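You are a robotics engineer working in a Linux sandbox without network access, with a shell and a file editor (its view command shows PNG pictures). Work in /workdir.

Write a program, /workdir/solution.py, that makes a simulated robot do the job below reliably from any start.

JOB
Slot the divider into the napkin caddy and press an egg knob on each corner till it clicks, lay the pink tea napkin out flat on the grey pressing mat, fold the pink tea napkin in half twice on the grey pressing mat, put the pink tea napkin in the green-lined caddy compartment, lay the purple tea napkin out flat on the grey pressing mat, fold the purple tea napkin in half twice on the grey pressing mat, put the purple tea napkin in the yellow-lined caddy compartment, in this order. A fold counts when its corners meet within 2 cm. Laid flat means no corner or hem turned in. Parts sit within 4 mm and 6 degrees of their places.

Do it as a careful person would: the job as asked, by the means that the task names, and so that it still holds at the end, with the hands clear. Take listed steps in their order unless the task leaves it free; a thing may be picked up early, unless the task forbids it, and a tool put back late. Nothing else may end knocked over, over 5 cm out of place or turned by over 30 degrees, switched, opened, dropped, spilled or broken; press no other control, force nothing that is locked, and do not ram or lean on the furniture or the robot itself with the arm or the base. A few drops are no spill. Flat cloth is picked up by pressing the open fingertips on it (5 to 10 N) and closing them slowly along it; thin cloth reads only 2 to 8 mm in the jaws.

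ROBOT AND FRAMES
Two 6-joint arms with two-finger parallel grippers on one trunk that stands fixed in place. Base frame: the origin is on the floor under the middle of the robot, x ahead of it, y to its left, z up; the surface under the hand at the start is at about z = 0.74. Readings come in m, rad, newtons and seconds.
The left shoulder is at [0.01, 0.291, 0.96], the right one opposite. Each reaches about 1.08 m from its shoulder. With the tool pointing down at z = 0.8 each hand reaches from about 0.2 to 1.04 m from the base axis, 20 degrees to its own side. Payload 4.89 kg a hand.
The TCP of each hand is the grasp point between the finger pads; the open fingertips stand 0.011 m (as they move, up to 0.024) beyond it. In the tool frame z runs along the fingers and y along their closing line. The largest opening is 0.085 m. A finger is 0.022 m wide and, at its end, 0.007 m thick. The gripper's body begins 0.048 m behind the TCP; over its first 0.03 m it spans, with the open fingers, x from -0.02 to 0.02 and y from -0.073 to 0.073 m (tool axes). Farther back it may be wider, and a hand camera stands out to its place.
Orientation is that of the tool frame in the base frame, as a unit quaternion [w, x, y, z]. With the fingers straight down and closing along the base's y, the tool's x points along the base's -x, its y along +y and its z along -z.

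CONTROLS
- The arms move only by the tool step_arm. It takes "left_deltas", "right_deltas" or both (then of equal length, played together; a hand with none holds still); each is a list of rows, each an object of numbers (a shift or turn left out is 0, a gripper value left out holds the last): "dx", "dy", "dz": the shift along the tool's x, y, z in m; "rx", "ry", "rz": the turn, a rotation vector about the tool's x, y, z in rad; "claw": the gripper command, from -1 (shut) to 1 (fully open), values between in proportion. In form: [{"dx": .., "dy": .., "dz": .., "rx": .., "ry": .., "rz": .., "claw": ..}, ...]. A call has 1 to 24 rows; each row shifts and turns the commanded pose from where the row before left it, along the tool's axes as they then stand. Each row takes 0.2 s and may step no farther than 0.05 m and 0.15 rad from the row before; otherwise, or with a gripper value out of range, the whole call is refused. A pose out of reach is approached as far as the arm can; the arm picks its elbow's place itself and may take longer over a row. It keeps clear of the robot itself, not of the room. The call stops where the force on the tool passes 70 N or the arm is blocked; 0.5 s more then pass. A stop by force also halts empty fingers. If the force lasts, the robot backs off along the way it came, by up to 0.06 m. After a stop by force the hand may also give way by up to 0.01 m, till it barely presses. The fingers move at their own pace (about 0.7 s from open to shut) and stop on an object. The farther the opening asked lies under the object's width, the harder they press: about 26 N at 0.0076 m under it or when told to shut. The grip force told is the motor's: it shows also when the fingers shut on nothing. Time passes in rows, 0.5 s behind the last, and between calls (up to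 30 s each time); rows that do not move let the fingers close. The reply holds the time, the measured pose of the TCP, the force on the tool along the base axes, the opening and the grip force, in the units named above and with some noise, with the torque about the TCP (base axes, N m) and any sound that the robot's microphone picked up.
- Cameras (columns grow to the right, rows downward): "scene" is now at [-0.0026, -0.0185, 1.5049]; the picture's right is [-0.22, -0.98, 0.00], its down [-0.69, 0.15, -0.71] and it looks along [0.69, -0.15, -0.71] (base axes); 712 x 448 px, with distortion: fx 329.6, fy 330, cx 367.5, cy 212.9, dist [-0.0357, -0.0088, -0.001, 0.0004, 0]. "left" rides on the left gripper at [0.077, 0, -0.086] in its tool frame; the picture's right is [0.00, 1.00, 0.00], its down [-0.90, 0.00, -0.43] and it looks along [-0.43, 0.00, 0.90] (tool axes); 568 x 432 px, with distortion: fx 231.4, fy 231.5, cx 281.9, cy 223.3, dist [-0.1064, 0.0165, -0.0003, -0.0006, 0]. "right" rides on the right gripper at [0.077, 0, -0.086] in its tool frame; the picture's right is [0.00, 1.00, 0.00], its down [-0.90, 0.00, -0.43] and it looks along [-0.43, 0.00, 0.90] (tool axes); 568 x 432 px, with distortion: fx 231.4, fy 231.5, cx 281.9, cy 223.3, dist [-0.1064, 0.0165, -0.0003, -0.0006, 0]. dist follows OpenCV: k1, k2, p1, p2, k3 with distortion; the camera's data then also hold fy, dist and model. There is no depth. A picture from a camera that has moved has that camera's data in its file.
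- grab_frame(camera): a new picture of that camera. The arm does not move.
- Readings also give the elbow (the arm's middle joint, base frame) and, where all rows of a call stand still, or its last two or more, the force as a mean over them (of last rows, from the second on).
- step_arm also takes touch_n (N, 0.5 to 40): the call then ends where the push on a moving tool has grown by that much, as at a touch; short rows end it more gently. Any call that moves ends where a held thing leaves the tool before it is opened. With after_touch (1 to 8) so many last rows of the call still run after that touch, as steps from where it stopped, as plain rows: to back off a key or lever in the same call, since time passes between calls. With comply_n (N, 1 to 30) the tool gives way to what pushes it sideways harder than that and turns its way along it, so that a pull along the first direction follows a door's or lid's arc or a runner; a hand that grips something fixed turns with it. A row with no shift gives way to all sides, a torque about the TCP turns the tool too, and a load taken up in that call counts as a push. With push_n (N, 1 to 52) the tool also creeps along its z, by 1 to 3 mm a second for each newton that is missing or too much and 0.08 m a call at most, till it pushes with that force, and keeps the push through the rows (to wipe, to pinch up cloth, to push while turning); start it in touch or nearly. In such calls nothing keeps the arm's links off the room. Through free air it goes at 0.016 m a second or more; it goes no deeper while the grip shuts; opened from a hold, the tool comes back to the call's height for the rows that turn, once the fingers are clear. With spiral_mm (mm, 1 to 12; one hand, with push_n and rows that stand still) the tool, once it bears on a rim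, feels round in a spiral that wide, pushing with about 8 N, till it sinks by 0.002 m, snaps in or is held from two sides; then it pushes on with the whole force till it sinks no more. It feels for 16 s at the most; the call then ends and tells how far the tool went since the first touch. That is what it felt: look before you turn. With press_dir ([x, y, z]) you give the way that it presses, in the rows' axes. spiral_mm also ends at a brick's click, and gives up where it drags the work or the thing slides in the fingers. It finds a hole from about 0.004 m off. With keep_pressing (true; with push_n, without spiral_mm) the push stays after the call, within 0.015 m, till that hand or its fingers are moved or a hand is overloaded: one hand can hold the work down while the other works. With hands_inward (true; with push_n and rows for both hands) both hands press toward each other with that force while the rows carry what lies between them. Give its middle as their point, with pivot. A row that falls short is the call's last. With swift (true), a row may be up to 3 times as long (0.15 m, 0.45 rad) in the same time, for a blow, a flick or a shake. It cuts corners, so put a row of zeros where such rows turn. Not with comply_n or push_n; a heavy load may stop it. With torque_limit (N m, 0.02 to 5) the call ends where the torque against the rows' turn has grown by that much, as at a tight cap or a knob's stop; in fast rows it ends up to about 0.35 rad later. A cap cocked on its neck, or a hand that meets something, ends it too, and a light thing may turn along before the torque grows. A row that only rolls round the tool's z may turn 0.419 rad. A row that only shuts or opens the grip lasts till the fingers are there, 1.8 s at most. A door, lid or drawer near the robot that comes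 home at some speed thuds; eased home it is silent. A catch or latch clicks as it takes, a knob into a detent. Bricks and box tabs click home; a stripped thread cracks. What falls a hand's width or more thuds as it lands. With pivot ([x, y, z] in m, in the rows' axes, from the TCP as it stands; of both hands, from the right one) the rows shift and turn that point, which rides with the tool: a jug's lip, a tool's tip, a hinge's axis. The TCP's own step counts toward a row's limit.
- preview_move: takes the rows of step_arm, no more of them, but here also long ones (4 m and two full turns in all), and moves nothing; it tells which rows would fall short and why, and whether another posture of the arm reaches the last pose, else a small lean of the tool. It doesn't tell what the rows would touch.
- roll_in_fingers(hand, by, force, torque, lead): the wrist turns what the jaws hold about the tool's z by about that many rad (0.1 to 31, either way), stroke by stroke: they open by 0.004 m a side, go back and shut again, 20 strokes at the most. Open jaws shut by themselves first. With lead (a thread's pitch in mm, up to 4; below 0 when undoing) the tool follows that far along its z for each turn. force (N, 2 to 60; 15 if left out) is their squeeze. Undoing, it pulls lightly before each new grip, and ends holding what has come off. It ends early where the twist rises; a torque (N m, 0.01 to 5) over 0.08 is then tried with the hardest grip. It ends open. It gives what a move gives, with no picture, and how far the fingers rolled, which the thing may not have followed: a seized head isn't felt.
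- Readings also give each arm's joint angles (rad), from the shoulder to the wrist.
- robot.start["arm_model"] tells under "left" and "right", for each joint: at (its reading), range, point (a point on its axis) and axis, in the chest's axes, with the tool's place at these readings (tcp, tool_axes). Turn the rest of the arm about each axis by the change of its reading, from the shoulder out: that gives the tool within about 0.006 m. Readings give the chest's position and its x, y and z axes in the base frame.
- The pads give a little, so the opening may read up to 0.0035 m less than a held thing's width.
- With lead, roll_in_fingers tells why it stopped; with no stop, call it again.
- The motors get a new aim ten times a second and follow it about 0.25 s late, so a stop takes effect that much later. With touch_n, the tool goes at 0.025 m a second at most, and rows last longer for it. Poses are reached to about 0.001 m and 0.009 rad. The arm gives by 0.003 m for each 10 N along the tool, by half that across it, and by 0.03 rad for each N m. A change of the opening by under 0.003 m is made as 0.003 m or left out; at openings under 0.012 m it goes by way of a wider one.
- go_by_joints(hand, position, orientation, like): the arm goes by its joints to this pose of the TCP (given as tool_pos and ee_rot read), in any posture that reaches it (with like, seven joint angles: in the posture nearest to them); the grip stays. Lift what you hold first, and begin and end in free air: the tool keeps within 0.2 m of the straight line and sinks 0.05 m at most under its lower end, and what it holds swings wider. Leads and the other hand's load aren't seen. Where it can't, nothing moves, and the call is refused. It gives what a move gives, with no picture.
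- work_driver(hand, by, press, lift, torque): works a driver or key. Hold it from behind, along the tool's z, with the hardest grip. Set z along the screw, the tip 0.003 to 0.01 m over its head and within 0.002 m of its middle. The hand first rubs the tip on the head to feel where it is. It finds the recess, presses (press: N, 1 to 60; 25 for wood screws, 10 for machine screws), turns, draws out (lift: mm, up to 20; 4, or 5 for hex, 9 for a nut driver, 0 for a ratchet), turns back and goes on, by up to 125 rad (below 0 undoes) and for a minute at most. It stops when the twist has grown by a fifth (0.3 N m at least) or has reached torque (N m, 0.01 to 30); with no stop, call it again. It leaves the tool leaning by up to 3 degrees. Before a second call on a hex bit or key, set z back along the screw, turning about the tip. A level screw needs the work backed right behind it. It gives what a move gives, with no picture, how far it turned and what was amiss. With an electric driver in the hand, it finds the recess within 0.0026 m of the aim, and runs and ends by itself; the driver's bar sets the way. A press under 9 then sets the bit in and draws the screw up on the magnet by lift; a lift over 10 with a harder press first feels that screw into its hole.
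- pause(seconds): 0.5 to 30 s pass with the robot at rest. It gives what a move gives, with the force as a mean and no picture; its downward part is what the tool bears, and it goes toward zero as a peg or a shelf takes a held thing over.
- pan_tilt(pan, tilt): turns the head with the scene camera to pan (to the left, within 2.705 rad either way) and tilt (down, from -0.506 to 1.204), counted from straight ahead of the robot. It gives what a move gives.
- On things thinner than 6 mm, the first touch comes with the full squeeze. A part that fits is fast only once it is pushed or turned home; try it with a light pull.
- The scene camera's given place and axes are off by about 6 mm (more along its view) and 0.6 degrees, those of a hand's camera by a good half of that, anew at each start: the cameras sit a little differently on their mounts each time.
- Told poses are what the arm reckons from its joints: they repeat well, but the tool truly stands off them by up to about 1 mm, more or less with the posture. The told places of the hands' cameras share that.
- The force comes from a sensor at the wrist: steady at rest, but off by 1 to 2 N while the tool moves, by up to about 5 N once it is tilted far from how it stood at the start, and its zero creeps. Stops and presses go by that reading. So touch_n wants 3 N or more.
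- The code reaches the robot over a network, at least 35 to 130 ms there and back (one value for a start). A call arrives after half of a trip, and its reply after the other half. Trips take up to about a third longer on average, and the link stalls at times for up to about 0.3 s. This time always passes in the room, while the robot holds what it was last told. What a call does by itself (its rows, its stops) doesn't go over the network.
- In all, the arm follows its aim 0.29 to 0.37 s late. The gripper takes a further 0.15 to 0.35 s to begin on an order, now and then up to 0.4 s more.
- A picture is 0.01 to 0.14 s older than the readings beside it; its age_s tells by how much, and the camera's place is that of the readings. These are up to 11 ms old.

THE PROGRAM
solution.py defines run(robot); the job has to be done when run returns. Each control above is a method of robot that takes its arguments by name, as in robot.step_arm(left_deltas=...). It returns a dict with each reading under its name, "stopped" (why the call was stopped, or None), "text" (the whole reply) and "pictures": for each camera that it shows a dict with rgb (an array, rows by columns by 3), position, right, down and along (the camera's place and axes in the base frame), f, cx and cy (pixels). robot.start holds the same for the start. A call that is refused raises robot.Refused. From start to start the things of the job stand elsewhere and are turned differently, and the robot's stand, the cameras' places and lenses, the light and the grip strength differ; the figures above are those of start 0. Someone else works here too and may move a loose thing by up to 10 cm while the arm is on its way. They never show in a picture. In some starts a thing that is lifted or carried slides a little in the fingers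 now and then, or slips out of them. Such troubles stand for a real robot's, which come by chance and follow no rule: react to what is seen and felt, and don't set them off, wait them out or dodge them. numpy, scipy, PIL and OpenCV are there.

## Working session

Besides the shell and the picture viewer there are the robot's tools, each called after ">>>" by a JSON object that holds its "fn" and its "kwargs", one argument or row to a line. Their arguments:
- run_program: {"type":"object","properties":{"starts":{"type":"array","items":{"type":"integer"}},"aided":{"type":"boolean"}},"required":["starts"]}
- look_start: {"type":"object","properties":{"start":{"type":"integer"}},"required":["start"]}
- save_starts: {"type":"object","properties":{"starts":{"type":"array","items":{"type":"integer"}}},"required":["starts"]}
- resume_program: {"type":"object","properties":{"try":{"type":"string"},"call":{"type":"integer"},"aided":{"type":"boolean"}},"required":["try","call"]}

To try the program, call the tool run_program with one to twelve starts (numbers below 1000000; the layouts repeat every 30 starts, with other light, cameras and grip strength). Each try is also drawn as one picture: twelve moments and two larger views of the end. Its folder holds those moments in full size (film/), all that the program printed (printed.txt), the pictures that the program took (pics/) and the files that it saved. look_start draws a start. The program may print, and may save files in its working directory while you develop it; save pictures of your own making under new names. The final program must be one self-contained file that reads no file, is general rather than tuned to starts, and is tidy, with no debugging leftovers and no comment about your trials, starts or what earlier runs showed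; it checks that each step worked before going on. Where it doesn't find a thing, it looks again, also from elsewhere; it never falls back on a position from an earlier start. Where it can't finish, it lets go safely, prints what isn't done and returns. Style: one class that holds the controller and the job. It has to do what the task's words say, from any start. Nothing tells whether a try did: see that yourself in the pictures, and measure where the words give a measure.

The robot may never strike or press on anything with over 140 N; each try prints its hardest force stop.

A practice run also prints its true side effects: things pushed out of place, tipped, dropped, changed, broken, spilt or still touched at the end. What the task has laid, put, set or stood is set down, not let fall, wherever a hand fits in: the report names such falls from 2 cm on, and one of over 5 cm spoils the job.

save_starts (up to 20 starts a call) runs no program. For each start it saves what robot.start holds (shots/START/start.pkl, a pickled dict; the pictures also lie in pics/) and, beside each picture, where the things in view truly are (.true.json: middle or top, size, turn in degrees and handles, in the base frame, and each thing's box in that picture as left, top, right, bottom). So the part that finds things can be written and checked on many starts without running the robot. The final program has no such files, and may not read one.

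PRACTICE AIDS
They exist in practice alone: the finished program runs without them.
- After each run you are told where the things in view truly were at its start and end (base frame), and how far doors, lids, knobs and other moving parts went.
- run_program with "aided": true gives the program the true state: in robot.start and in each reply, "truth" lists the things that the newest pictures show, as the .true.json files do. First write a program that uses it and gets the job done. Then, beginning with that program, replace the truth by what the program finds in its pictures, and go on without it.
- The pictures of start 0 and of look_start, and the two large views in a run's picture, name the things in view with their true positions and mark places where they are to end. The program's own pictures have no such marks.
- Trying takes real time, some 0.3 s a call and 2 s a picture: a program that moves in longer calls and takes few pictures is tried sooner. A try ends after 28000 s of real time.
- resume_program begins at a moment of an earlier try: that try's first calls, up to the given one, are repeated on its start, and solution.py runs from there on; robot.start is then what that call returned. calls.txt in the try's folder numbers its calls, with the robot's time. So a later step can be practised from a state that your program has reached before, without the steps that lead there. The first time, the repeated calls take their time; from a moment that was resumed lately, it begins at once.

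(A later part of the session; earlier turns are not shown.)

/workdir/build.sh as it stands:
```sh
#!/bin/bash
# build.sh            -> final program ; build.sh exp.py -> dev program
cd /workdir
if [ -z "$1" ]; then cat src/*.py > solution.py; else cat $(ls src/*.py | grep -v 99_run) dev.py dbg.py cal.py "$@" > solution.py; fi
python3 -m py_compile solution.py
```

View /workdir/tmp/m.png

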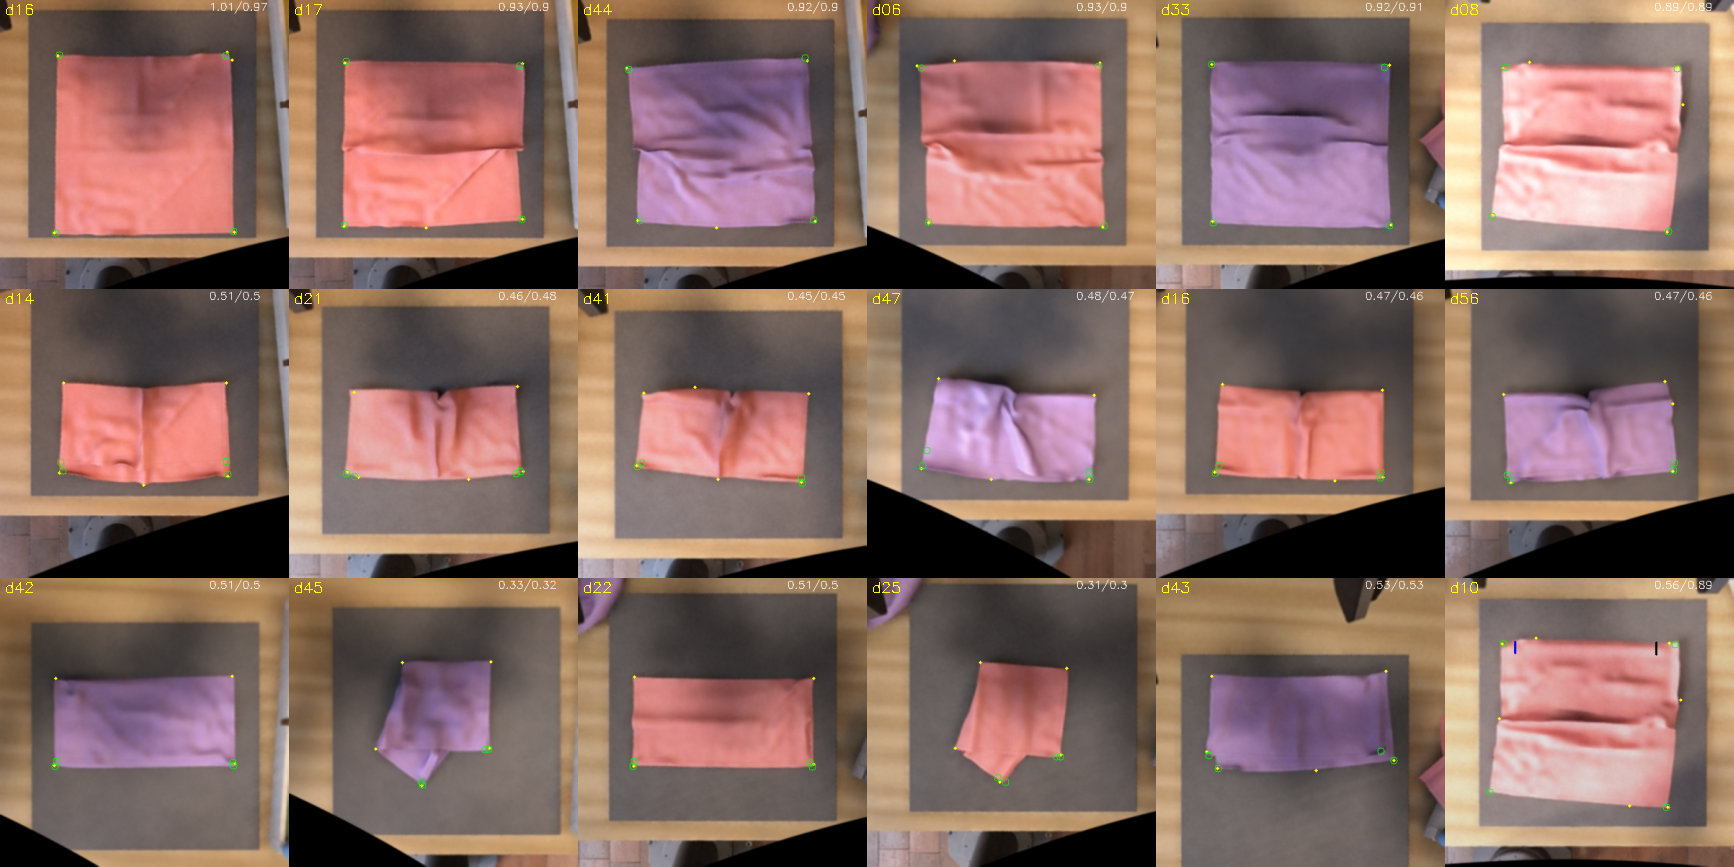

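```bash
cd /workdir && grep -h "^PRESS" runs/046_start3[1-9]/log.txt | shuf -n 14 --random-source=solution.py | sed 's/array//g' | cut -c1-230; awk '/^GRIPS/{c++} c==1' runs/047_start49/log.txt | head -24 | cut -c1-260
```

```text
PRESS {'left': ([0.0, 0.3, 0.0], [-0.8, 1.0, 12.0], ([-0.0028, -0.0038,  0.0033])), 'right': ([-0.15, -0.17, 0.01], [1.0, 0.3, 8.6], ([-0.0028,  0.0039,  0.0005]))}
PRESS {'left': ([-0.01, 0.14, 0.01], [-1.4, 2.2, 14.2], ([ 0.0015, -0.0013,  0.001 ])), 'right': ([-0.16, -0.24, -0.01], [0.5, 0.4, 11.9], ([-0.0168, -0.0037, -0.0004]))}
PRESS {'left': ([-0.44, 0.14, -0.07], [-2.8, -2.1, 13.7], ([ 0.0164,  0.0002, -0.0011])), 'right': ([0.26, 0.28, 0.05], [0.0, 0.6, 11.4], ([ 0.0079, -0.0016,  0.0031]))}
PRESS {'left': ([0.15, 0.25, 0.05], [-1.6, 0.5, 16.7], ([-0.0017, -0.0045,  0.0029])), 'right': ([0.11, 0.19, 0.05], [-1.9, -1.2, 16.8], ([0.0017, 0.0006, 0.0029]))}
PRESS {'left': ([0.06, 0.08, 0.0], [-1.4, 0.9, 11.9], ([ 0.0016, -0.0042, -0.0038])), 'right': ([-0.07, 0.23, 0.01], [-0.6, -1.0, 11.7], ([-0.0015,  0.0014,  0.0018]))}
PRESS {'left': ([-0.07, -0.06, -0.03], [-1.7, -0.6, 15.7], ([-0.0038,  0.0061,  0.0041])), 'right': ([-0.13, -0.08, -0.03], [-3.5, -1.2, 13.6], ([ 0.0039, -0.0041,  0.0021]))}
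PRESS {'left': ([-0.02, 0.13, -0.02], [-1.8, 2.2, 12.8], ([-0.0002, -0.0028, -0.0021])), 'right': ([0.16, -0.01, -0.02], [0.3, -0.8, 4.7], ([ 0.0042, -0.0016,  0.0007]))}
PRESS {'left': ([0.18, 0.11, -0.01], [-0.2, 1.1, 11.6], ([-0.0001,  0.004 , -0.0011])), 'right': ([-0.12, 0.08, -0.01], [-3.1, -1.6, 14.5], ([-0.    ,  0.002 ,  0.0029]))}
PRESS {'left': ([0.16, -0.06, -0.01], [-0.4, 1.2, 14.7], ([-0.0017, -0.002 ,  0.0034])), 'right': ([0.13, 0.18, 0.05], [-1.4, 1.6, 12.9], ([0.0057, 0.0061, 0.0034]))}
PRESS {'left': ([0.06, -0.08, 0.01], [-1.7, 2.4, 17.7], ([-0.0013,  0.0015,  0.0032])), 'right': ([0.09, -0.03, -0.04], [-0.3, -0.3, 1.2], ([0.0058, 0.0025, 0.0032]))}
PRESS {'right': ([0.04, 0.28, 0.04], [-3.3, 0.1, 29.8], ([-0.0017,  0.0071,  0.0107]))}
PRESS {'left': ([-0.04, -0.18, 0.01], [0.0, 1.2, 12.4], ([ 0.007 , -0.0017,  0.0005])), 'right': ([-0.08, -0.04, 0.02], [1.1, -1.4, 11.9], ([-0.0099, -0.001 ,  0.0033]))}
PRESS {'left': ([0.12, 0.01, 0.02], [-2.2, 1.5, 15.2], ([ 0.0055, -0.0009, -0.0004])), 'right': ([-0.11, -0.14, 0.01], [-3.2, -1.0, 20.5], ([-0.0012, -0.0032, -0.0004]))}
PRESS {'left': ([0.26, -0.03, 0.03], [-3.2, 1.0, 13.9], ([-0.0019, -0.006 ,  0.0009])), 'right': ([-0.15, 0.13, 0.0], [-0.8, -0.7, 8.1], ([ 0.    , -0.002 , -0.0031]))}
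GRIPS {'left': (array([0.6321, 0.1229]), array([-0.9998,  0.022 ]), np.float64(-1.5928300216851419), np.int64(0)), 'right': (array([ 0.6262, -0.1415]), array([-0.9998,  0.022 ]), np.float64(1.5487626319046512), np.int64(0))} [array([0.6321, 0.1229]), array([ 0
  . t=338.3/496 n17 l 0.4587 0.5591 1.0795 f-0.6-1.1+0.5 o85.3 g0  
  . t=343.6/500 n19 l 0.6312 0.1220 0.8393 f+0.3-0.1+0.0 o29.9 g0 r 0.6259 -0.1415 0.8388 f-0.2+0.0+0.0 o29.6 g0  
  . t=345.3/502 n4 l 0.6307 0.1222 0.7711 f-0.1-0.6+0.3 o29.9 g0 r 0.6259 -0.1415 0.7711 f-0.7+0.1+0.3 o29.6 g0  
  . t=346.6/506 n3 l 0.6309 0.1220 0.7692 f-2.4+0.0+11.6 o30.4 g1 r 0.6260 -0.1415 0.7699 f-3.2-0.9+10.9 o29.9 g0 {'push_n': 8.0} 
PRESS (0.03, 0.0, None, 0.0, 8.0) {'left': ([0.11, 0.04, 0.0], [-2.4, 0.0, 11.6]), 'right': ([-0.04, -0.02, 0.01], [-3.2, -0.9, 10.9])}
  . t=356.6/534 n13 l 0.6312 0.1210 0.7699 f-1.0-0.2+10.9 o2.1 g14 r 0.6250 -0.1414 0.7707 f-4.3+1.2+11.1 o2.1 g4  
STROKED {'left': ([0.1, 0.12, -0.01], [-1.0, -0.2, 10.9], 0.0021), 'right': ([-0.06, 0.02, -0.02], [-4.3, 1.2, 11.1], 0.0021)}
  . t=357.9/539 n3 l 0.6313 0.1220 0.7830 f-0.8-0.8-0.3 o1.6 g14 r 0.6260 -0.1413 0.7838 f-0.3-0.1-0.5 o0.0 g21  ['stopped in row 3 (right hand): the held thing left the tool']
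BITE False (0.03, 0.0, None, 0.0, 8.0) {'left': 0.0016, 'right': 0.0}
  . t=359.2/542 n1 l 0.6313 0.1220 0.7831 f-0.3-0.8-0.1 o14.8 g0 r 0.6260 -0.1413 0.7838 f-0.2+0.1-0.6 o14.8 g0  
  . t=360.4/544 n2 l 0.6313 0.1218 0.8231 f-0.4-0.2-0.3 o14.8 g0 r 0.6258 -0.1414 0.8239 f-0.1+0.1-0.4 o14.8 g0  
  . t=364.3/547 n16 r 0.4603 -0.5598 1.0803 f-0.2+0.1+0.1 o14.8 g0  
  . t=367.5/549 n12 l 0.7101 -0.0348 1.0694 f-0.8-0.8+0.0 o84.8 g0  
DRAW 6 pink spread 0.93 (0.9, 0.763, [[0.497, -0.16, 0.746], [0.502, 0.133, 0.746], [0.759, 0.145, 0.756], [0.762, -0.151, 0.757]]) {} ('fold1', False)
  . t=369.3/552 n4 l 0.7101 -0.0346 1.0693 f-0.8-0.7+0.2 o84.8 g0  
DRAW 7 pink spread 0.93 (0.9, 0.763, [[0.497, -0.16, 0.746], [0.502, 0.133, 0.746], [0.759, 0.145, 0.756], [0.762, -0.151, 0.757]]) {0: [0.77, 0.13, 0.0, 0.0], 1: [0.77, -0.14, 0.0, 0.0], 2: [0.77, 0.09, 0.0, 0.0], 3: [0.77, 0.03, 0.0, 0.0], 4: [0.77, -0.08, 0
  . t=374.0/557 n12 l 0.7188 0.1318 0.8399 f-0.2-1.1+0.2 o12.0 g0  
  . t=375.5/558 n4 l 0.7190 0.1317 0.7721 f+0.0-1.0+0.7 o12.0 g0  
  . t=376.9/562 n3 l 0.7193 0.1316 0.7701 f-1.4+0.1+7.9 o12.5 g0 {'push_n': 7.0} 
PRESS (0.0125, 0.084, -0.054, -0.0005, 7.0) {'left': ([0.04, 0.1, 0.02], [-1.4, 0.1, 7.9])}
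  . t=382.4/576 n24 l 0.7443 0.1326 0.7634 f-3.9-0.2+8.6 o64.5 g4  
  . t=385.6/584 n12 l 0.7550 0.1332 0.7564 f-3.9-0.8+9.1 o85.3 g4  
STROKED {'left': ([0.05, 0.45, 0.01], [-3.9, -0.8, 9.1], 0.0853)}
```

```bash
cd /workdir && wc -l src/*.py dev.py dbg.py cal.py e25.py build.sh
```

```text
   89 src/00_head.py
  192 src/10_motion.py
  213 src/20_camera.py
  122 src/30_survey.py
  250 src/40_assembly.py
  255 src/50_cloth.py
  142 src/60_flatten.py
   74 src/70_fold.py
    3 src/99_run.py
   26 dev.py
   48 dbg.py
    6 cal.py
   66 e25.py
    5 build.sh
 1491 total
```

```bash
cd /workdir && cat src/00_head.py src/10_motion.py src/20_camera.py
```

```text
"""Assemble the napkin caddy, then flatten, fold and stow two tea napkins.

A hand's pose is (x, y, z, yaw, lean, roll): yaw turns the downward tool about
the vertical, lean tips the fingers away from the camera's side, and roll tips
them along their closing line. A frame is (x, y, yaw) on the table.
"""
from collections import namedtuple
from functools import partial
from itertools import chain

import cv2
import numpy as np
from scipy.optimize import least_squares
from scipy.spatial.transform import Rotation

HANDS = ("left", "right")
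SIDE = {"left": 1.0, "right": -1.0}
SQUARE = np.array([[1.0, 1], [1, -1], [-1, -1], [-1, 1]])

# Arm and gripper geometry (m).
SHOULDER = (0.06, 0.42, 0.96)
ARM_SPAN, ARM_OFFSET, WRIST_LINK, TOOL_LENGTH, FLANGE = 0.809, 0.134, 0.1, 0.242, 0.14
WRIST_GAP = 0.094  # between the axes of the two wrists
WALL_GAPS = (0.05, 0.058, 0.072)  # from the wall to the camera, the flange and the wrist
HAND_CAMERA = np.array([0.077, 0.0, -0.086])
MOUNT_WEIGHTS = (300, 300, 200, 400, 400, 400)  # how firmly a camera is taken to sit as it is told to
JAW, FINGER_HALF, FINGER_THICK = 0.085, 0.011, 0.007
OPEN_TIP, TIP = 0.011, 0.0245  # the fingertips beyond the TCP, open and shut
FINGER_LINK, FINGER_INSET = 0.05715, 0.0935  # a finger swings on this link, shut at this share of it inward

# The things of the job (m).
TABLE_Z, MAT_Z, MAT_HALF = 0.740, 0.745, 0.19
RIM_Z, LINING_Z, PEG_Z = 0.773, 0.748, 0.7765
CADDY_HALF = (0.206, 0.098)
PEG = (0.196, 0.085)
COMPARTMENT = 0.096
DIVIDER_HALF, DIVIDER_THICK, DIVIDER_Z, DIVIDER_TOP = 0.098, 0.010, 0.772, 0.797
SLOT_RISE = 0.007  # from the mat up to the slots' floor
EGG_Z, EGG_RISE = 0.760, 0.028  # an egg's middle on the mat, and from there up to a peg
EGG_HOLD = 0.015  # the TCP above a held egg's middle
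NAPKIN = 0.297
LEDGE = 0.008  # how far the lower layer is to show beyond the upper one after the first fold

# How the jaws work on cloth, along a normal through a point: their first and last opening, the inner
# finger's place (None if both fingers move alike), how much lower the outer one stands, and the push.
Stroke = namedtuple("Stroke", "first last anchor step force")
HEAP_PLOUGH = Stroke(0.040, 0.0, -0.034, 0.0022, 10.0)
HEM_PLOUGH = Stroke(0.036, 0.0, -0.030, 0.0014, 10.0)
SPINE_PLOUGH = Stroke(0.036, 0.0, -0.031, 0.0030, 10.0)
PINCH = Stroke(0.030, 0.0, None, 0.0, 8.0)
LEAST_OPENING = 0.0125  # under which the jaws do not move in small steps
COMB = (-0.0004, 7.0)
LAY_INSET = 0.022
CREST_TILT = 0.0
STOW_TILT = 0.0
NUDGE_FORCE = 4.0
# How the left and the right hand may lean away from each other, the best first.
LEANS = ((0, 0), (0.15, 0.15), (0.27, 0.27), (0.36, 0.36), (0.1, 0.45), (0.45, 0.1),
         (-0.15, 0), (0, -0.15), (-0.3, 0), (0, -0.3))

# Colours as (tint, warmth) against the mat's grey: least and most of each.
COLOURS = {
    "wood": ((-0.32, -0.07), (0.22, 0.70)),
    "grey": ((-0.12, 0.12), (-0.25, 0.18)),
    "green": ((-1.30, -0.45), (-0.20, 0.50)),
    "yellow": ((-1.50, -0.42), (0.62, 2.00)),
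    "brown": ((-0.10, 0.25), (0.36, 1.30)),
    "blue": ((-0.40, 0.08), (-1.30, -0.32)),
}


class Job:
    """The controller and the job."""

    class Stuck(Exception):
        """A step cannot be finished."""

    def __init__(self, robot):
        self.robot = robot
        self.reading = robot.start
        self.aim, self.pose = {}, {}
        for hand in HANDS:
            self.pose[hand] = np.zeros(6)
            self.resync(hand)
        self.mount = {camera: np.zeros(6) for camera in ("scene",) + HANDS}
        self.grey = {camera: np.array([0.05, 0.15]) for camera in self.mount}
        self.heard = set()
        self.table = self.mat = self.caddy = None

    # ------------------------------------------------------------ geometry

    @staticmethod
    def wrap(angle, period=2 * np.pi):
        return (angle + period / 2) % period - period / 2

    @staticmethod
    def heading(angle):
        return np.array([np.cos(angle), np.sin(angle)])

    @staticmethod
    def bearing(vector):
        return float(np.arctan2(vector[1], vector[0]))

    @staticmethod
    def unit(vector):
        return vector / max(np.linalg.norm(vector), 1e-9)

    @staticmethod
    def across(vector):
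        return np.array([-vector[1], vector[0]])

    @staticmethod
    def rotation(yaw, lean, roll=0.0):
        return Rotation.from_euler("ZXY", [yaw, roll, np.pi - lean])

    @staticmethod
    def posed(place, z, yaw, lean=0.0, roll=0.0):
        return np.array([place[0], place[1], z, yaw, lean, roll])

    @staticmethod
    def raised(pose, dz):
        return pose + [0, 0, dz, 0, 0, 0]

    def placed(self, frame, points):
        """Points given in a frame (x, y, yaw) on the table, in the base frame."""
        points = np.array(points, float)
        along = self.heading(frame[2])
        points[..., :2] = frame[:2] + points[..., :1] * along + points[..., 1:2] * self.across(along)
        return points

    def outward(self, hand, point):
        """Bearing of the arm's plane when the hand stands over a point."""
        offset = np.asarray(point[:2]) - [SHOULDER[0], SIDE[hand] * SHOULDER[1]]
        return self.bearing(offset) + SIDE[hand] * np.arcsin(min(ARM_OFFSET / np.linalg.norm(offset), 1.0))

    def skeleton(self, hand, pose):
        """Where the camera, the flange and the wrist's three joints are in a pose."""
        rotation = self.rotation(*pose[3:])
        camera, flange, wrist = pose[:3] + rotation.apply([HAND_CAMERA, [0, 0, -FLANGE], [0, 0, -TOOL_LENGTH]])
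        normal = np.append(self.across(self.heading(self.outward(hand, wrist))), 0.0)
        bend = wrist - WRIST_LINK * self.unit(np.cross(flange - wrist, normal))
        return np.array([camera, flange, wrist, bend, bend + SIDE[hand] * ARM_OFFSET * normal])

    def reachable(self, hand, pose):
        """Whether the arm can take a pose and stays clear of the wall behind the table."""
        joints = self.skeleton(hand, pose)
        if self.table is not None and np.max(joints[:3, 0] + WALL_GAPS) > self.table[:, 0].max():
            return False
        span = np.linalg.norm(joints[-1] - np.array(SHOULDER) * [1, SIDE[hand], 1])
        return span < ARM_SPAN and abs(pose[3] - self.outward(hand, joints[2])) < 2.9

    def apart(self, poses):
        """Whether the two wrists keep clear of each other in these poses."""
        if len(poses) < 2:
            return True
        left, right = (np.vstack([joints[:1], *np.linspace(joints[1:-1], joints[2:], 6)])
                       for joints in (self.skeleton(hand, poses[hand]) for hand in HANDS))
        return np.linalg.norm(left[:, None] - right, axis=2).min() > WRIST_GAP

    def within_reach(self, hand, pose):
        """The pose, drawn toward the shoulder as far as it needs."""
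        pose = np.array(pose, float)
        for _ in range(25):
            pose[3] = np.clip(pose[3], *(self.outward(hand, self.skeleton(hand, pose)[2]) + [-2.88, 2.88]))
            if self.reachable(hand, pose):
                break
            pose[:2] -= 0.01 * self.heading(self.outward(hand, pose))
        return pose

    # -------------------------------------------------------------- motion

    def measured(self, hand):
        w, x, y, z = self.reading[hand + "_ee_rot"]
        return np.array(self.reading[hand + "_tool_pos"]), Rotation.from_quat([x, y, z, w])

    def height(self, hand):
        return self.reading[hand + "_tool_pos"][2]

    def opening(self, hand):
        return self.reading[hand + "_opening"]

    def resync(self, hand):
        """Take the commanded pose to be the measured one."""
        position, rotation = self.aim[hand] = self.measured(hand)
        closing, tool = rotation.apply([[0, 1.0, 0], [0, 0, 1.0]])
        yaw = self.bearing(closing) - np.pi / 2
        yaw = self.pose[hand][3] + self.wrap(yaw - self.pose[hand][3])
        roll = np.arcsin(closing[2])
        lean = np.arctan2(tool[:2] @ self.heading(yaw), -tool[2] / np.cos(roll))
        self.pose[hand] = np.array([*position, yaw, lean, roll])

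    def move(self, paths, jaws=None, step=0.048, rest=0, **options):
        """Take each hand through its poses, in step with the other, with one opening of the jaws
        for all of them or one for each; True if all rows ran."""
        paths = {hand: np.vstack([self.pose[hand], path]) for hand, path in paths.items()}
        legs = np.array([np.diff(path, axis=0) for path in paths.values()])
        counts = np.maximum(np.linalg.norm(legs[..., :3], axis=2) / step,
                            np.linalg.norm(legs[..., 3:], axis=2) / 0.135).max(axis=0)
        counts = np.maximum(np.ceil(counts - 1e-6), 1).astype(int)
        stations = {}
        for hand, path in paths.items():
            parts = [np.linspace(a, b, n + 1)[1:] for a, b, n in zip(path, path[1:], counts)]
            stations[hand] = np.vstack(parts + [path[-1]] * rest)
        counts[-1] += rest
        widths = np.repeat(np.broadcast_to(jaws, len(counts)), counts)
        for part in (slice(first, first + 24) for first in range(0, counts.sum(), 24)):
            if not self.play({hand: rows[part] for hand, rows in stations.items()}, widths[part], options):
                return False
        return True

    def rows(self, start, poses):
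        """The rows that lead a tool from a position and rotation through poses."""
        rows = []
        for pose in poses:
            (position, rotation), start = start, (pose[:3], self.rotation(*pose[3:]))
            shift = rotation.inv().apply(pose[:3] - position)
            turn = (rotation.inv() * start[1]).as_rotvec()
            rows.append(dict(zip(("dx", "dy", "dz", "rx", "ry", "rz"), map(float, [*shift, *turn]))))
        return rows

    def play(self, stations, widths, options):
        """One step_arm call with a row for each station."""
        deltas = {}
        grips = [{} if width is None else {"claw": float(np.clip(2 * width / JAW - 1, -1, 1))} for width in widths]
        for hand, poses in stations.items():
            deltas[hand + "_deltas"] = [dict(row, **grip) for row, grip in zip(self.rows(self.aim[hand], poses), grips)]
            self.pose[hand] = np.array(poses[-1])
            self.aim[hand] = (poses[-1][:3], self.rotation(*poses[-1][3:]))
        self.reading = self.robot.step_arm(**deltas, **options)
        self.heard.update(sound for sound in ("snap",) if sound in self.reading["text"])
        whole = not self.reading["stopped"] and "out of reach" not in self.reading["text"]
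        for hand in stations:
            astray = np.linalg.norm(self.measured(hand)[0] - self.aim[hand][0]) > 0.004
            free = np.linalg.norm(self.reading[hand + "_ft_force"]) < 5.0
            if not whole or (astray and free):
                self.resync(hand)
        return whole

    def arrive(self, hand, pose, jaws=None):
        """Go to a pose and take out what the readings show to be left over."""
        pose = np.array(pose, float)
        self.move({hand: [pose]}, jaws, rest=1)
        for _ in range(3):
            position, rotation = self.measured(hand)
            turn = (rotation.inv() * self.rotation(*pose[3:])).magnitude()
            if np.linalg.norm(position[:2] - pose[:2]) < 0.0005 and turn < 0.007:
                break
            self.aim[hand] = ((position + pose[:3]) / 2, rotation)
            self.move({hand: [pose]}, rest=1)

    def shifted(self, hand, dz):
        return self.raised(self.pose[hand], dz)

    def set_jaws(self, hands, width):
        self.move({hand: [self.pose[hand]] for hand in hands}, width)

    def routes(self, goals, clearance):
        """Ways to poses over a height that clears everything on the table. Two hands that are to
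        work close together take their attitudes first and then close in."""
        apart = goals["left"][:2] - goals["right"][:2] if len(goals) > 1 else np.ones(2)
        paths = {}
        for hand, goal in goals.items():
            start, over = self.pose[hand].copy(), np.array(goal, float)
            start[2], over[2] = max(start[2], clearance), max(over[2], clearance)
            wide = over + SIDE[hand] * np.append(0.05 * self.unit(apart) + [0, 0.12], np.zeros(4))
            stops = (start, wide, over) if np.linalg.norm(apart) < 0.35 else (start, over)
            paths[hand] = [self.within_reach(hand, stop) for stop in stops] + [goal]
        return paths

    def travel(self, goals, jaws=None, clearance=0.90):
        return self.move(self.routes(goals, clearance), jaws, rest=1)

    def parking(self, hand):
        return self.posed((0.46, SIDE[hand] * 0.56), 1.08, 0.0)

    def park(self, hands=HANDS):
        away = {hand: self.parking(hand) for hand in hands
                if np.linalg.norm(self.pose[hand] - self.parking(hand)) > 0.02}
        if away:
            self.travel(away)

    # ------------------------------------------------------------- cameras

    def shoot(self, camera):
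        picture = dict(self.robot.grab_frame(camera=camera)["pictures"][camera], name=camera)
        if camera in HANDS:
            picture.update(jaws=self.opening(camera), tool=self.measured(camera))
        return picture

    def viewpoint(self, hand, target, height, yaw):
        """A pose from which the hand's camera sees a point clear of the fingers."""
        for back in np.arange(0.0, 0.5, 0.01):
            offset = back * self.heading(self.outward(hand, target))
            lean = np.arctan2(offset @ self.heading(yaw), height) - 0.14
            lens = np.append(np.asarray(target[:2]) - offset, MAT_Z + height)
            pose = np.array([*(lens - self.rotation(yaw, lean).apply(HAND_CAMERA)), yaw, lean, 0.0])
            if self.reachable(hand, pose):
                break
        return pose

    def look(self, hand, target, height, yaw):
        empty = self.reading[hand + "_gripper_force"] < 1.0
        self.travel({hand: self.viewpoint(hand, target, height, yaw)}, JAW if empty else None, 0.86)
        return self.shoot(hand)

    def lens(self, picture):
        """The camera's place and axes (rows: right, down, along), with its mount's error taken out."""
        axes = np.array([picture["right"], picture["down"], picture["along"]])
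        error = self.mount[picture["name"]]
        return picture["position"] + error[:3] @ axes, Rotation.from_rotvec(error[3:]).as_matrix() @ axes

    def project(self, picture, points):
        """Pixels of points in the base frame; those outside the lens's field get (-1, -1)."""
        position, axes = self.lens(picture)
        local = (np.asarray(points) - position) @ axes.T
        x, y = (local[..., i] / np.maximum(local[..., 2], 1e-3) for i in (0, 1))
        k1, k2, p1, p2, k3 = picture["dist"]
        r2 = x * x + y * y
        gain = 1 + r2 * (k1 + r2 * (k2 + r2 * k3))
        u = picture["f"] * (x * gain + 2 * p1 * x * y + p2 * (r2 + 2 * x * x)) + picture["cx"]
        v = picture["fy"] * (y * gain + 2 * p2 * x * y + p1 * (r2 + 2 * y * y)) + picture["cy"]
        return np.where((r2 < 3.2)[..., None], np.stack([u, v], axis=-1), -1.0)

    def rays(self, picture, pixels):
        matrix = np.array([[picture["f"], 0, picture["cx"]], [0, picture["fy"], picture["cy"]], [0, 0, 1.0]])
        flat = cv2.undistortPointsIter(np.reshape(pixels, (-1, 1, 2)).astype(float), matrix,
                                       np.asarray(picture["dist"], float), None, None,
                                       (cv2.TERM_CRITERIA_COUNT, 30, 0))[:, 0]
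        return np.column_stack([flat, np.ones(len(flat))]) @ self.lens(picture)[1]

    def on_plane(self, picture, pixels, z):
        """Where the rays of pixels meet the level z."""
        position, rays = self.lens(picture)[0], self.rays(picture, pixels)
        return (position + rays * ((z - position[2]) / rays[:, 2:]))[:, :2].reshape(np.shape(pixels))

    def sample(self, picture, points):
        """The picture's colours at points of the base frame, and which of them are in view."""
        pixels = self.project(picture, points).astype(np.float32)
        u, v = pixels[..., 0], pixels[..., 1]
        rows, columns = picture["rgb"].shape[:2]
        seen = (u > 1) & (u < columns - 2) & (v > 1) & (v < rows - 2)
        if picture["name"] in HANDS:
            aside, below = np.abs(u - picture["cx"]), v - picture["cy"]
            gap = 1700 * picture["jaws"] / 2 - 8
            seen &= (below < np.maximum(8, 0.75 * (aside - gap - 45))) | ((aside < gap) & (below < 120))
        return cv2.remap(picture["rgb"].astype(np.float32), u, v, cv2.INTER_LINEAR), seen

    def chroma(self, picture, rgb):
        """Tint (green to magenta) and warmth (blue to orange), which shade leaves alone."""
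        red, green, blue = np.moveaxis(np.log(rgb + 4.0), -1, 0)
        return np.stack([red + blue - 2 * green, red - blue], axis=-1) - self.grey[picture["name"]]

    def overhead(self, picture, centre, half, z, cell):
        """The picture redrawn as a map of the level z: rows run along y, columns along x."""
        steps = np.arange(-round(half / cell), round(half / cell) + 1) * cell
        x, y = np.meshgrid(centre[0] + steps, centre[1] + steps)
        rgb, seen = self.sample(picture, np.stack([x, y, np.full_like(x, z)], axis=-1))
        rgb = cv2.GaussianBlur(rgb, (0, 0), 0.8)
        return dict(rgb=rgb, chroma=self.chroma(picture, rgb), seen=seen, cell=cell,
                    xy=np.stack([x, y], axis=-1))

    @staticmethod
    def coloured(view, colour):
        low, high = np.array(COLOURS[colour]).T
        within = np.all((view["chroma"] > low) & (view["chroma"] < high), axis=-1)
        return within & view["seen"] & (view["rgb"].max(axis=-1) > 45)

    @staticmethod
    def inside(view, polygon, margin=0.0):
        """The part of a map that lies in a polygon, grown or shrunk by a margin."""
        mask = np.zeros(view["seen"].shape, np.uint8)
        corners = [np.round((polygon - view["xy"][0, 0]) / view["cell"]).astype(np.int32)]
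        cv2.fillPoly(mask, corners, 1)
        if margin:
            cv2.polylines(mask, corners, True, int(margin > 0), max(round(2 * abs(margin) / view["cell"]), 1))
        return mask > 0

    @staticmethod
    def blobs(view, mask, least, smooth=0.0):
        """Connected patches of at least that area and thicker than smooth, largest first."""
        size = 2 * int(smooth / view["cell"] / 2) + 1
        kernel = cv2.getStructuringElement(cv2.MORPH_ELLIPSE, (size, size))
        mask = cv2.morphologyEx(mask.astype(np.uint8), cv2.MORPH_OPEN, kernel)
        count, labels, stats, _ = cv2.connectedComponentsWithStats(mask)
        areas = stats[:, cv2.CC_STAT_AREA] * view["cell"] ** 2
        return [labels == i for i in sorted(range(1, count), key=lambda i: -areas[i]) if areas[i] >= least]

    @staticmethod
    def hull(points):
        return cv2.convexHull(np.asarray(points, np.float32))[:, 0].astype(float)

    @staticmethod
    def box(points):
        """Middle, half sides (the longer first) and bearing of the smallest box round points."""
        centre, size, angle = cv2.minAreaRect(np.asarray(points, np.float32))
        return np.array(centre), np.sort(size)[::-1] / 2, np.radians(angle + 90 * (size[0] < size[1]))

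    # ------------------------------------------------- fitting to outlines

    @staticmethod
    def rectangle(centre, half, low, high, weights):
        """Edges of a rectangle: ends, outward normal, the level that shows from outside and from
        inside, and the mix of red, green and blue that rises outward across them."""
        edges = []
        for normal in np.array([[1.0, 0], [0, 1], [-1, 0], [0, -1]]):
            middle, run = centre + normal * half, normal[::-1] * np.maximum(np.array(half) - 0.015, 0.003)
            edges.append((middle - run, middle + run, normal, low, high, np.array(weights, float)))
        return edges

    def edge_marks(self, picture, frame, edges, reach):
        """Pixels at which the picture shows the edges of a thing that stands near frame."""
        steps = np.linspace(-reach, reach, 41)
        eye = self.lens(picture)[0][:2] - frame[:2]
        eye = np.array([eye @ self.heading(frame[2]), eye @ self.across(self.heading(frame[2]))])
        marks = []
        for start, end, normal, outer, inner, weights in edges:
            z = outer if (eye - start) @ normal > 0 else inner
            local = np.linspace(start, end, 30)[:, None] + steps[:, None] * normal
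            points = self.placed(frame, np.concatenate([local, np.full(local.shape[:2] + (1,), z)], axis=-1))
            rgb, seen = self.sample(picture, points)
            profile = cv2.GaussianBlur((rgb @ weights).astype(np.float32), (0, 0), 1.5, sigmaY=0.01)
            slope = np.gradient(profile, axis=1)
            rows, peak = np.arange(len(slope)), slope[:, 3:-3].argmax(axis=1) + 3
            left, top, right = (slope[rows, peak + i] for i in (-1, 0, 1))
            rise = profile[rows, np.minimum(peak + 6, 40)] - profile[rows, np.maximum(peak - 6, 0)]
            good = seen.all(axis=1) & (rise > 12) & (top > left) & (top > right)
            part = 0.5 * (left - right) / np.minimum(left - 2 * top + right, -1e-6)
            found = points[rows, peak] + part[:, None] * (points[rows, peak + 1] - points[rows, peak])
            if good.sum() >= 4:
                marks.append((picture, self.project(picture, found[good]), z, normal, start @ normal))
        return marks

    def finger_marks(self, picture):
        """Pixels at which a hand's picture shows the inner edges of its two open fingertips."""
        position, rotation = picture["tool"]
        ys = np.outer([1, -1], picture["jaws"] / 2 + np.linspace(-0.012, 0.012, 81))
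        points = position + rotation.apply(np.column_stack([0 * ys.ravel(), ys.ravel(), 0 * ys.ravel() + OPEN_TIP]))
        light = np.log(self.sample(picture, points.reshape(2, 81, 3))[0].sum(axis=-1) + 12)
        edge = np.gradient(cv2.GaussianBlur(light, (0, 0), 2.0, sigmaY=0.01), axis=1).argmin(axis=1)
        return self.project(picture, points.reshape(2, 81, 3)[[0, 1], edge])

    def off_middle(self, picture, pixels):
        """How far the middle between two pixels, at the fingertips, seems to lie aside of the tool's axis."""
        position, rotation = picture["tool"]
        origin, rays = (rotation.inv().apply(part) for part in (self.lens(picture)[0] - position,
                                                                 self.rays(picture, pixels)))
        return np.mean(origin[1] + rays[:, 1] * (OPEN_TIP - origin[2]) / rays[:, 2])

    def fit(self, pictures, frame, edges, reaches, calibrate=()):
        """Refine a thing's frame, and the mounts of the cameras named, on its edges in pictures.
        Returns the frame and how many marks lie on the edges."""
        def gaps(values):
            for index, camera in enumerate(calibrate):
                self.mount[camera] = values[3 + 6 * index:9 + 6 * index]
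            return 1000 * np.concatenate([(self.on_plane(picture, pixels, z) - values[:2])
                                          @ self.placed(np.array([0, 0, values[2]]), normal) - offset
                                          for picture, pixels, z, normal, offset in marks])

        def misses(values):
            off = gaps(values)
            aside = [4000 * self.off_middle(*pair) for pair in fingers]
            return np.concatenate([off / (1 + (off / (50 * reach)) ** 2) ** 0.25, aside,
                                   values[3:] * np.tile(MOUNT_WEIGHTS, len(calibrate)), 10 * (values[:3] - frame)])

        fingers = [(picture, self.finger_marks(picture)) for picture in pictures if calibrate and "tool" in picture]
        values = np.concatenate([frame] + [self.mount[camera] for camera in calibrate])
        for reach in reaches:
            marks = [mark for picture in pictures for mark in self.edge_marks(picture, values[:3], edges, reach)]
            if not marks:
                return frame, 0
            values = least_squares(misses, values, x_scale=0.01).x
        return values[:3], int(np.sum(np.abs(gaps(values)) < 2.0))

    def round_outline(self, picture, centre, z, radii, weights):
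        """Fit an ellipse to the rim of a round thing at the level z, across which a mix of red, green
        and blue falls. Returns its middle, half axes (the longer first) and bearing, or None."""
        steps = np.linspace(*radii, 40)
        rays = self.heading(np.linspace(0, 2 * np.pi, 48, endpoint=False)).T
        for _ in range(3):
            points = centre + rays[:, None] * steps[:, None]
            rgb, _ = self.sample(picture, np.concatenate([points, np.full((48, 40, 1), z)], axis=-1))
            profile = cv2.GaussianBlur((rgb @ weights).astype(np.float32), (0, 0), 1.5, sigmaY=0.7)
            if np.median(profile[:, 0] - profile[:, -1]) < 8:
                return None
            rim = points[np.arange(48), np.gradient(profile, axis=1).argmin(axis=1)]
            for keep in (42, 36, 36):
                middle, size, angle = cv2.fitEllipse((1000 * rim).astype(np.float32))
                local = self.placed(np.array([0, 0, -np.radians(angle)]), 1000 * rim - middle)
                rim = rim[np.argsort(np.abs(np.linalg.norm(2 * local / size, axis=1) - 1))[:keep]]
            if not np.linalg.norm(np.array(middle) / 1000 - centre) < radii[1]:
                return None
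            centre = np.array(middle) / 1000
        return centre, np.sort(size)[::-1] / 2000, np.radians(angle + 90 * (size[0] < size[1]))
```

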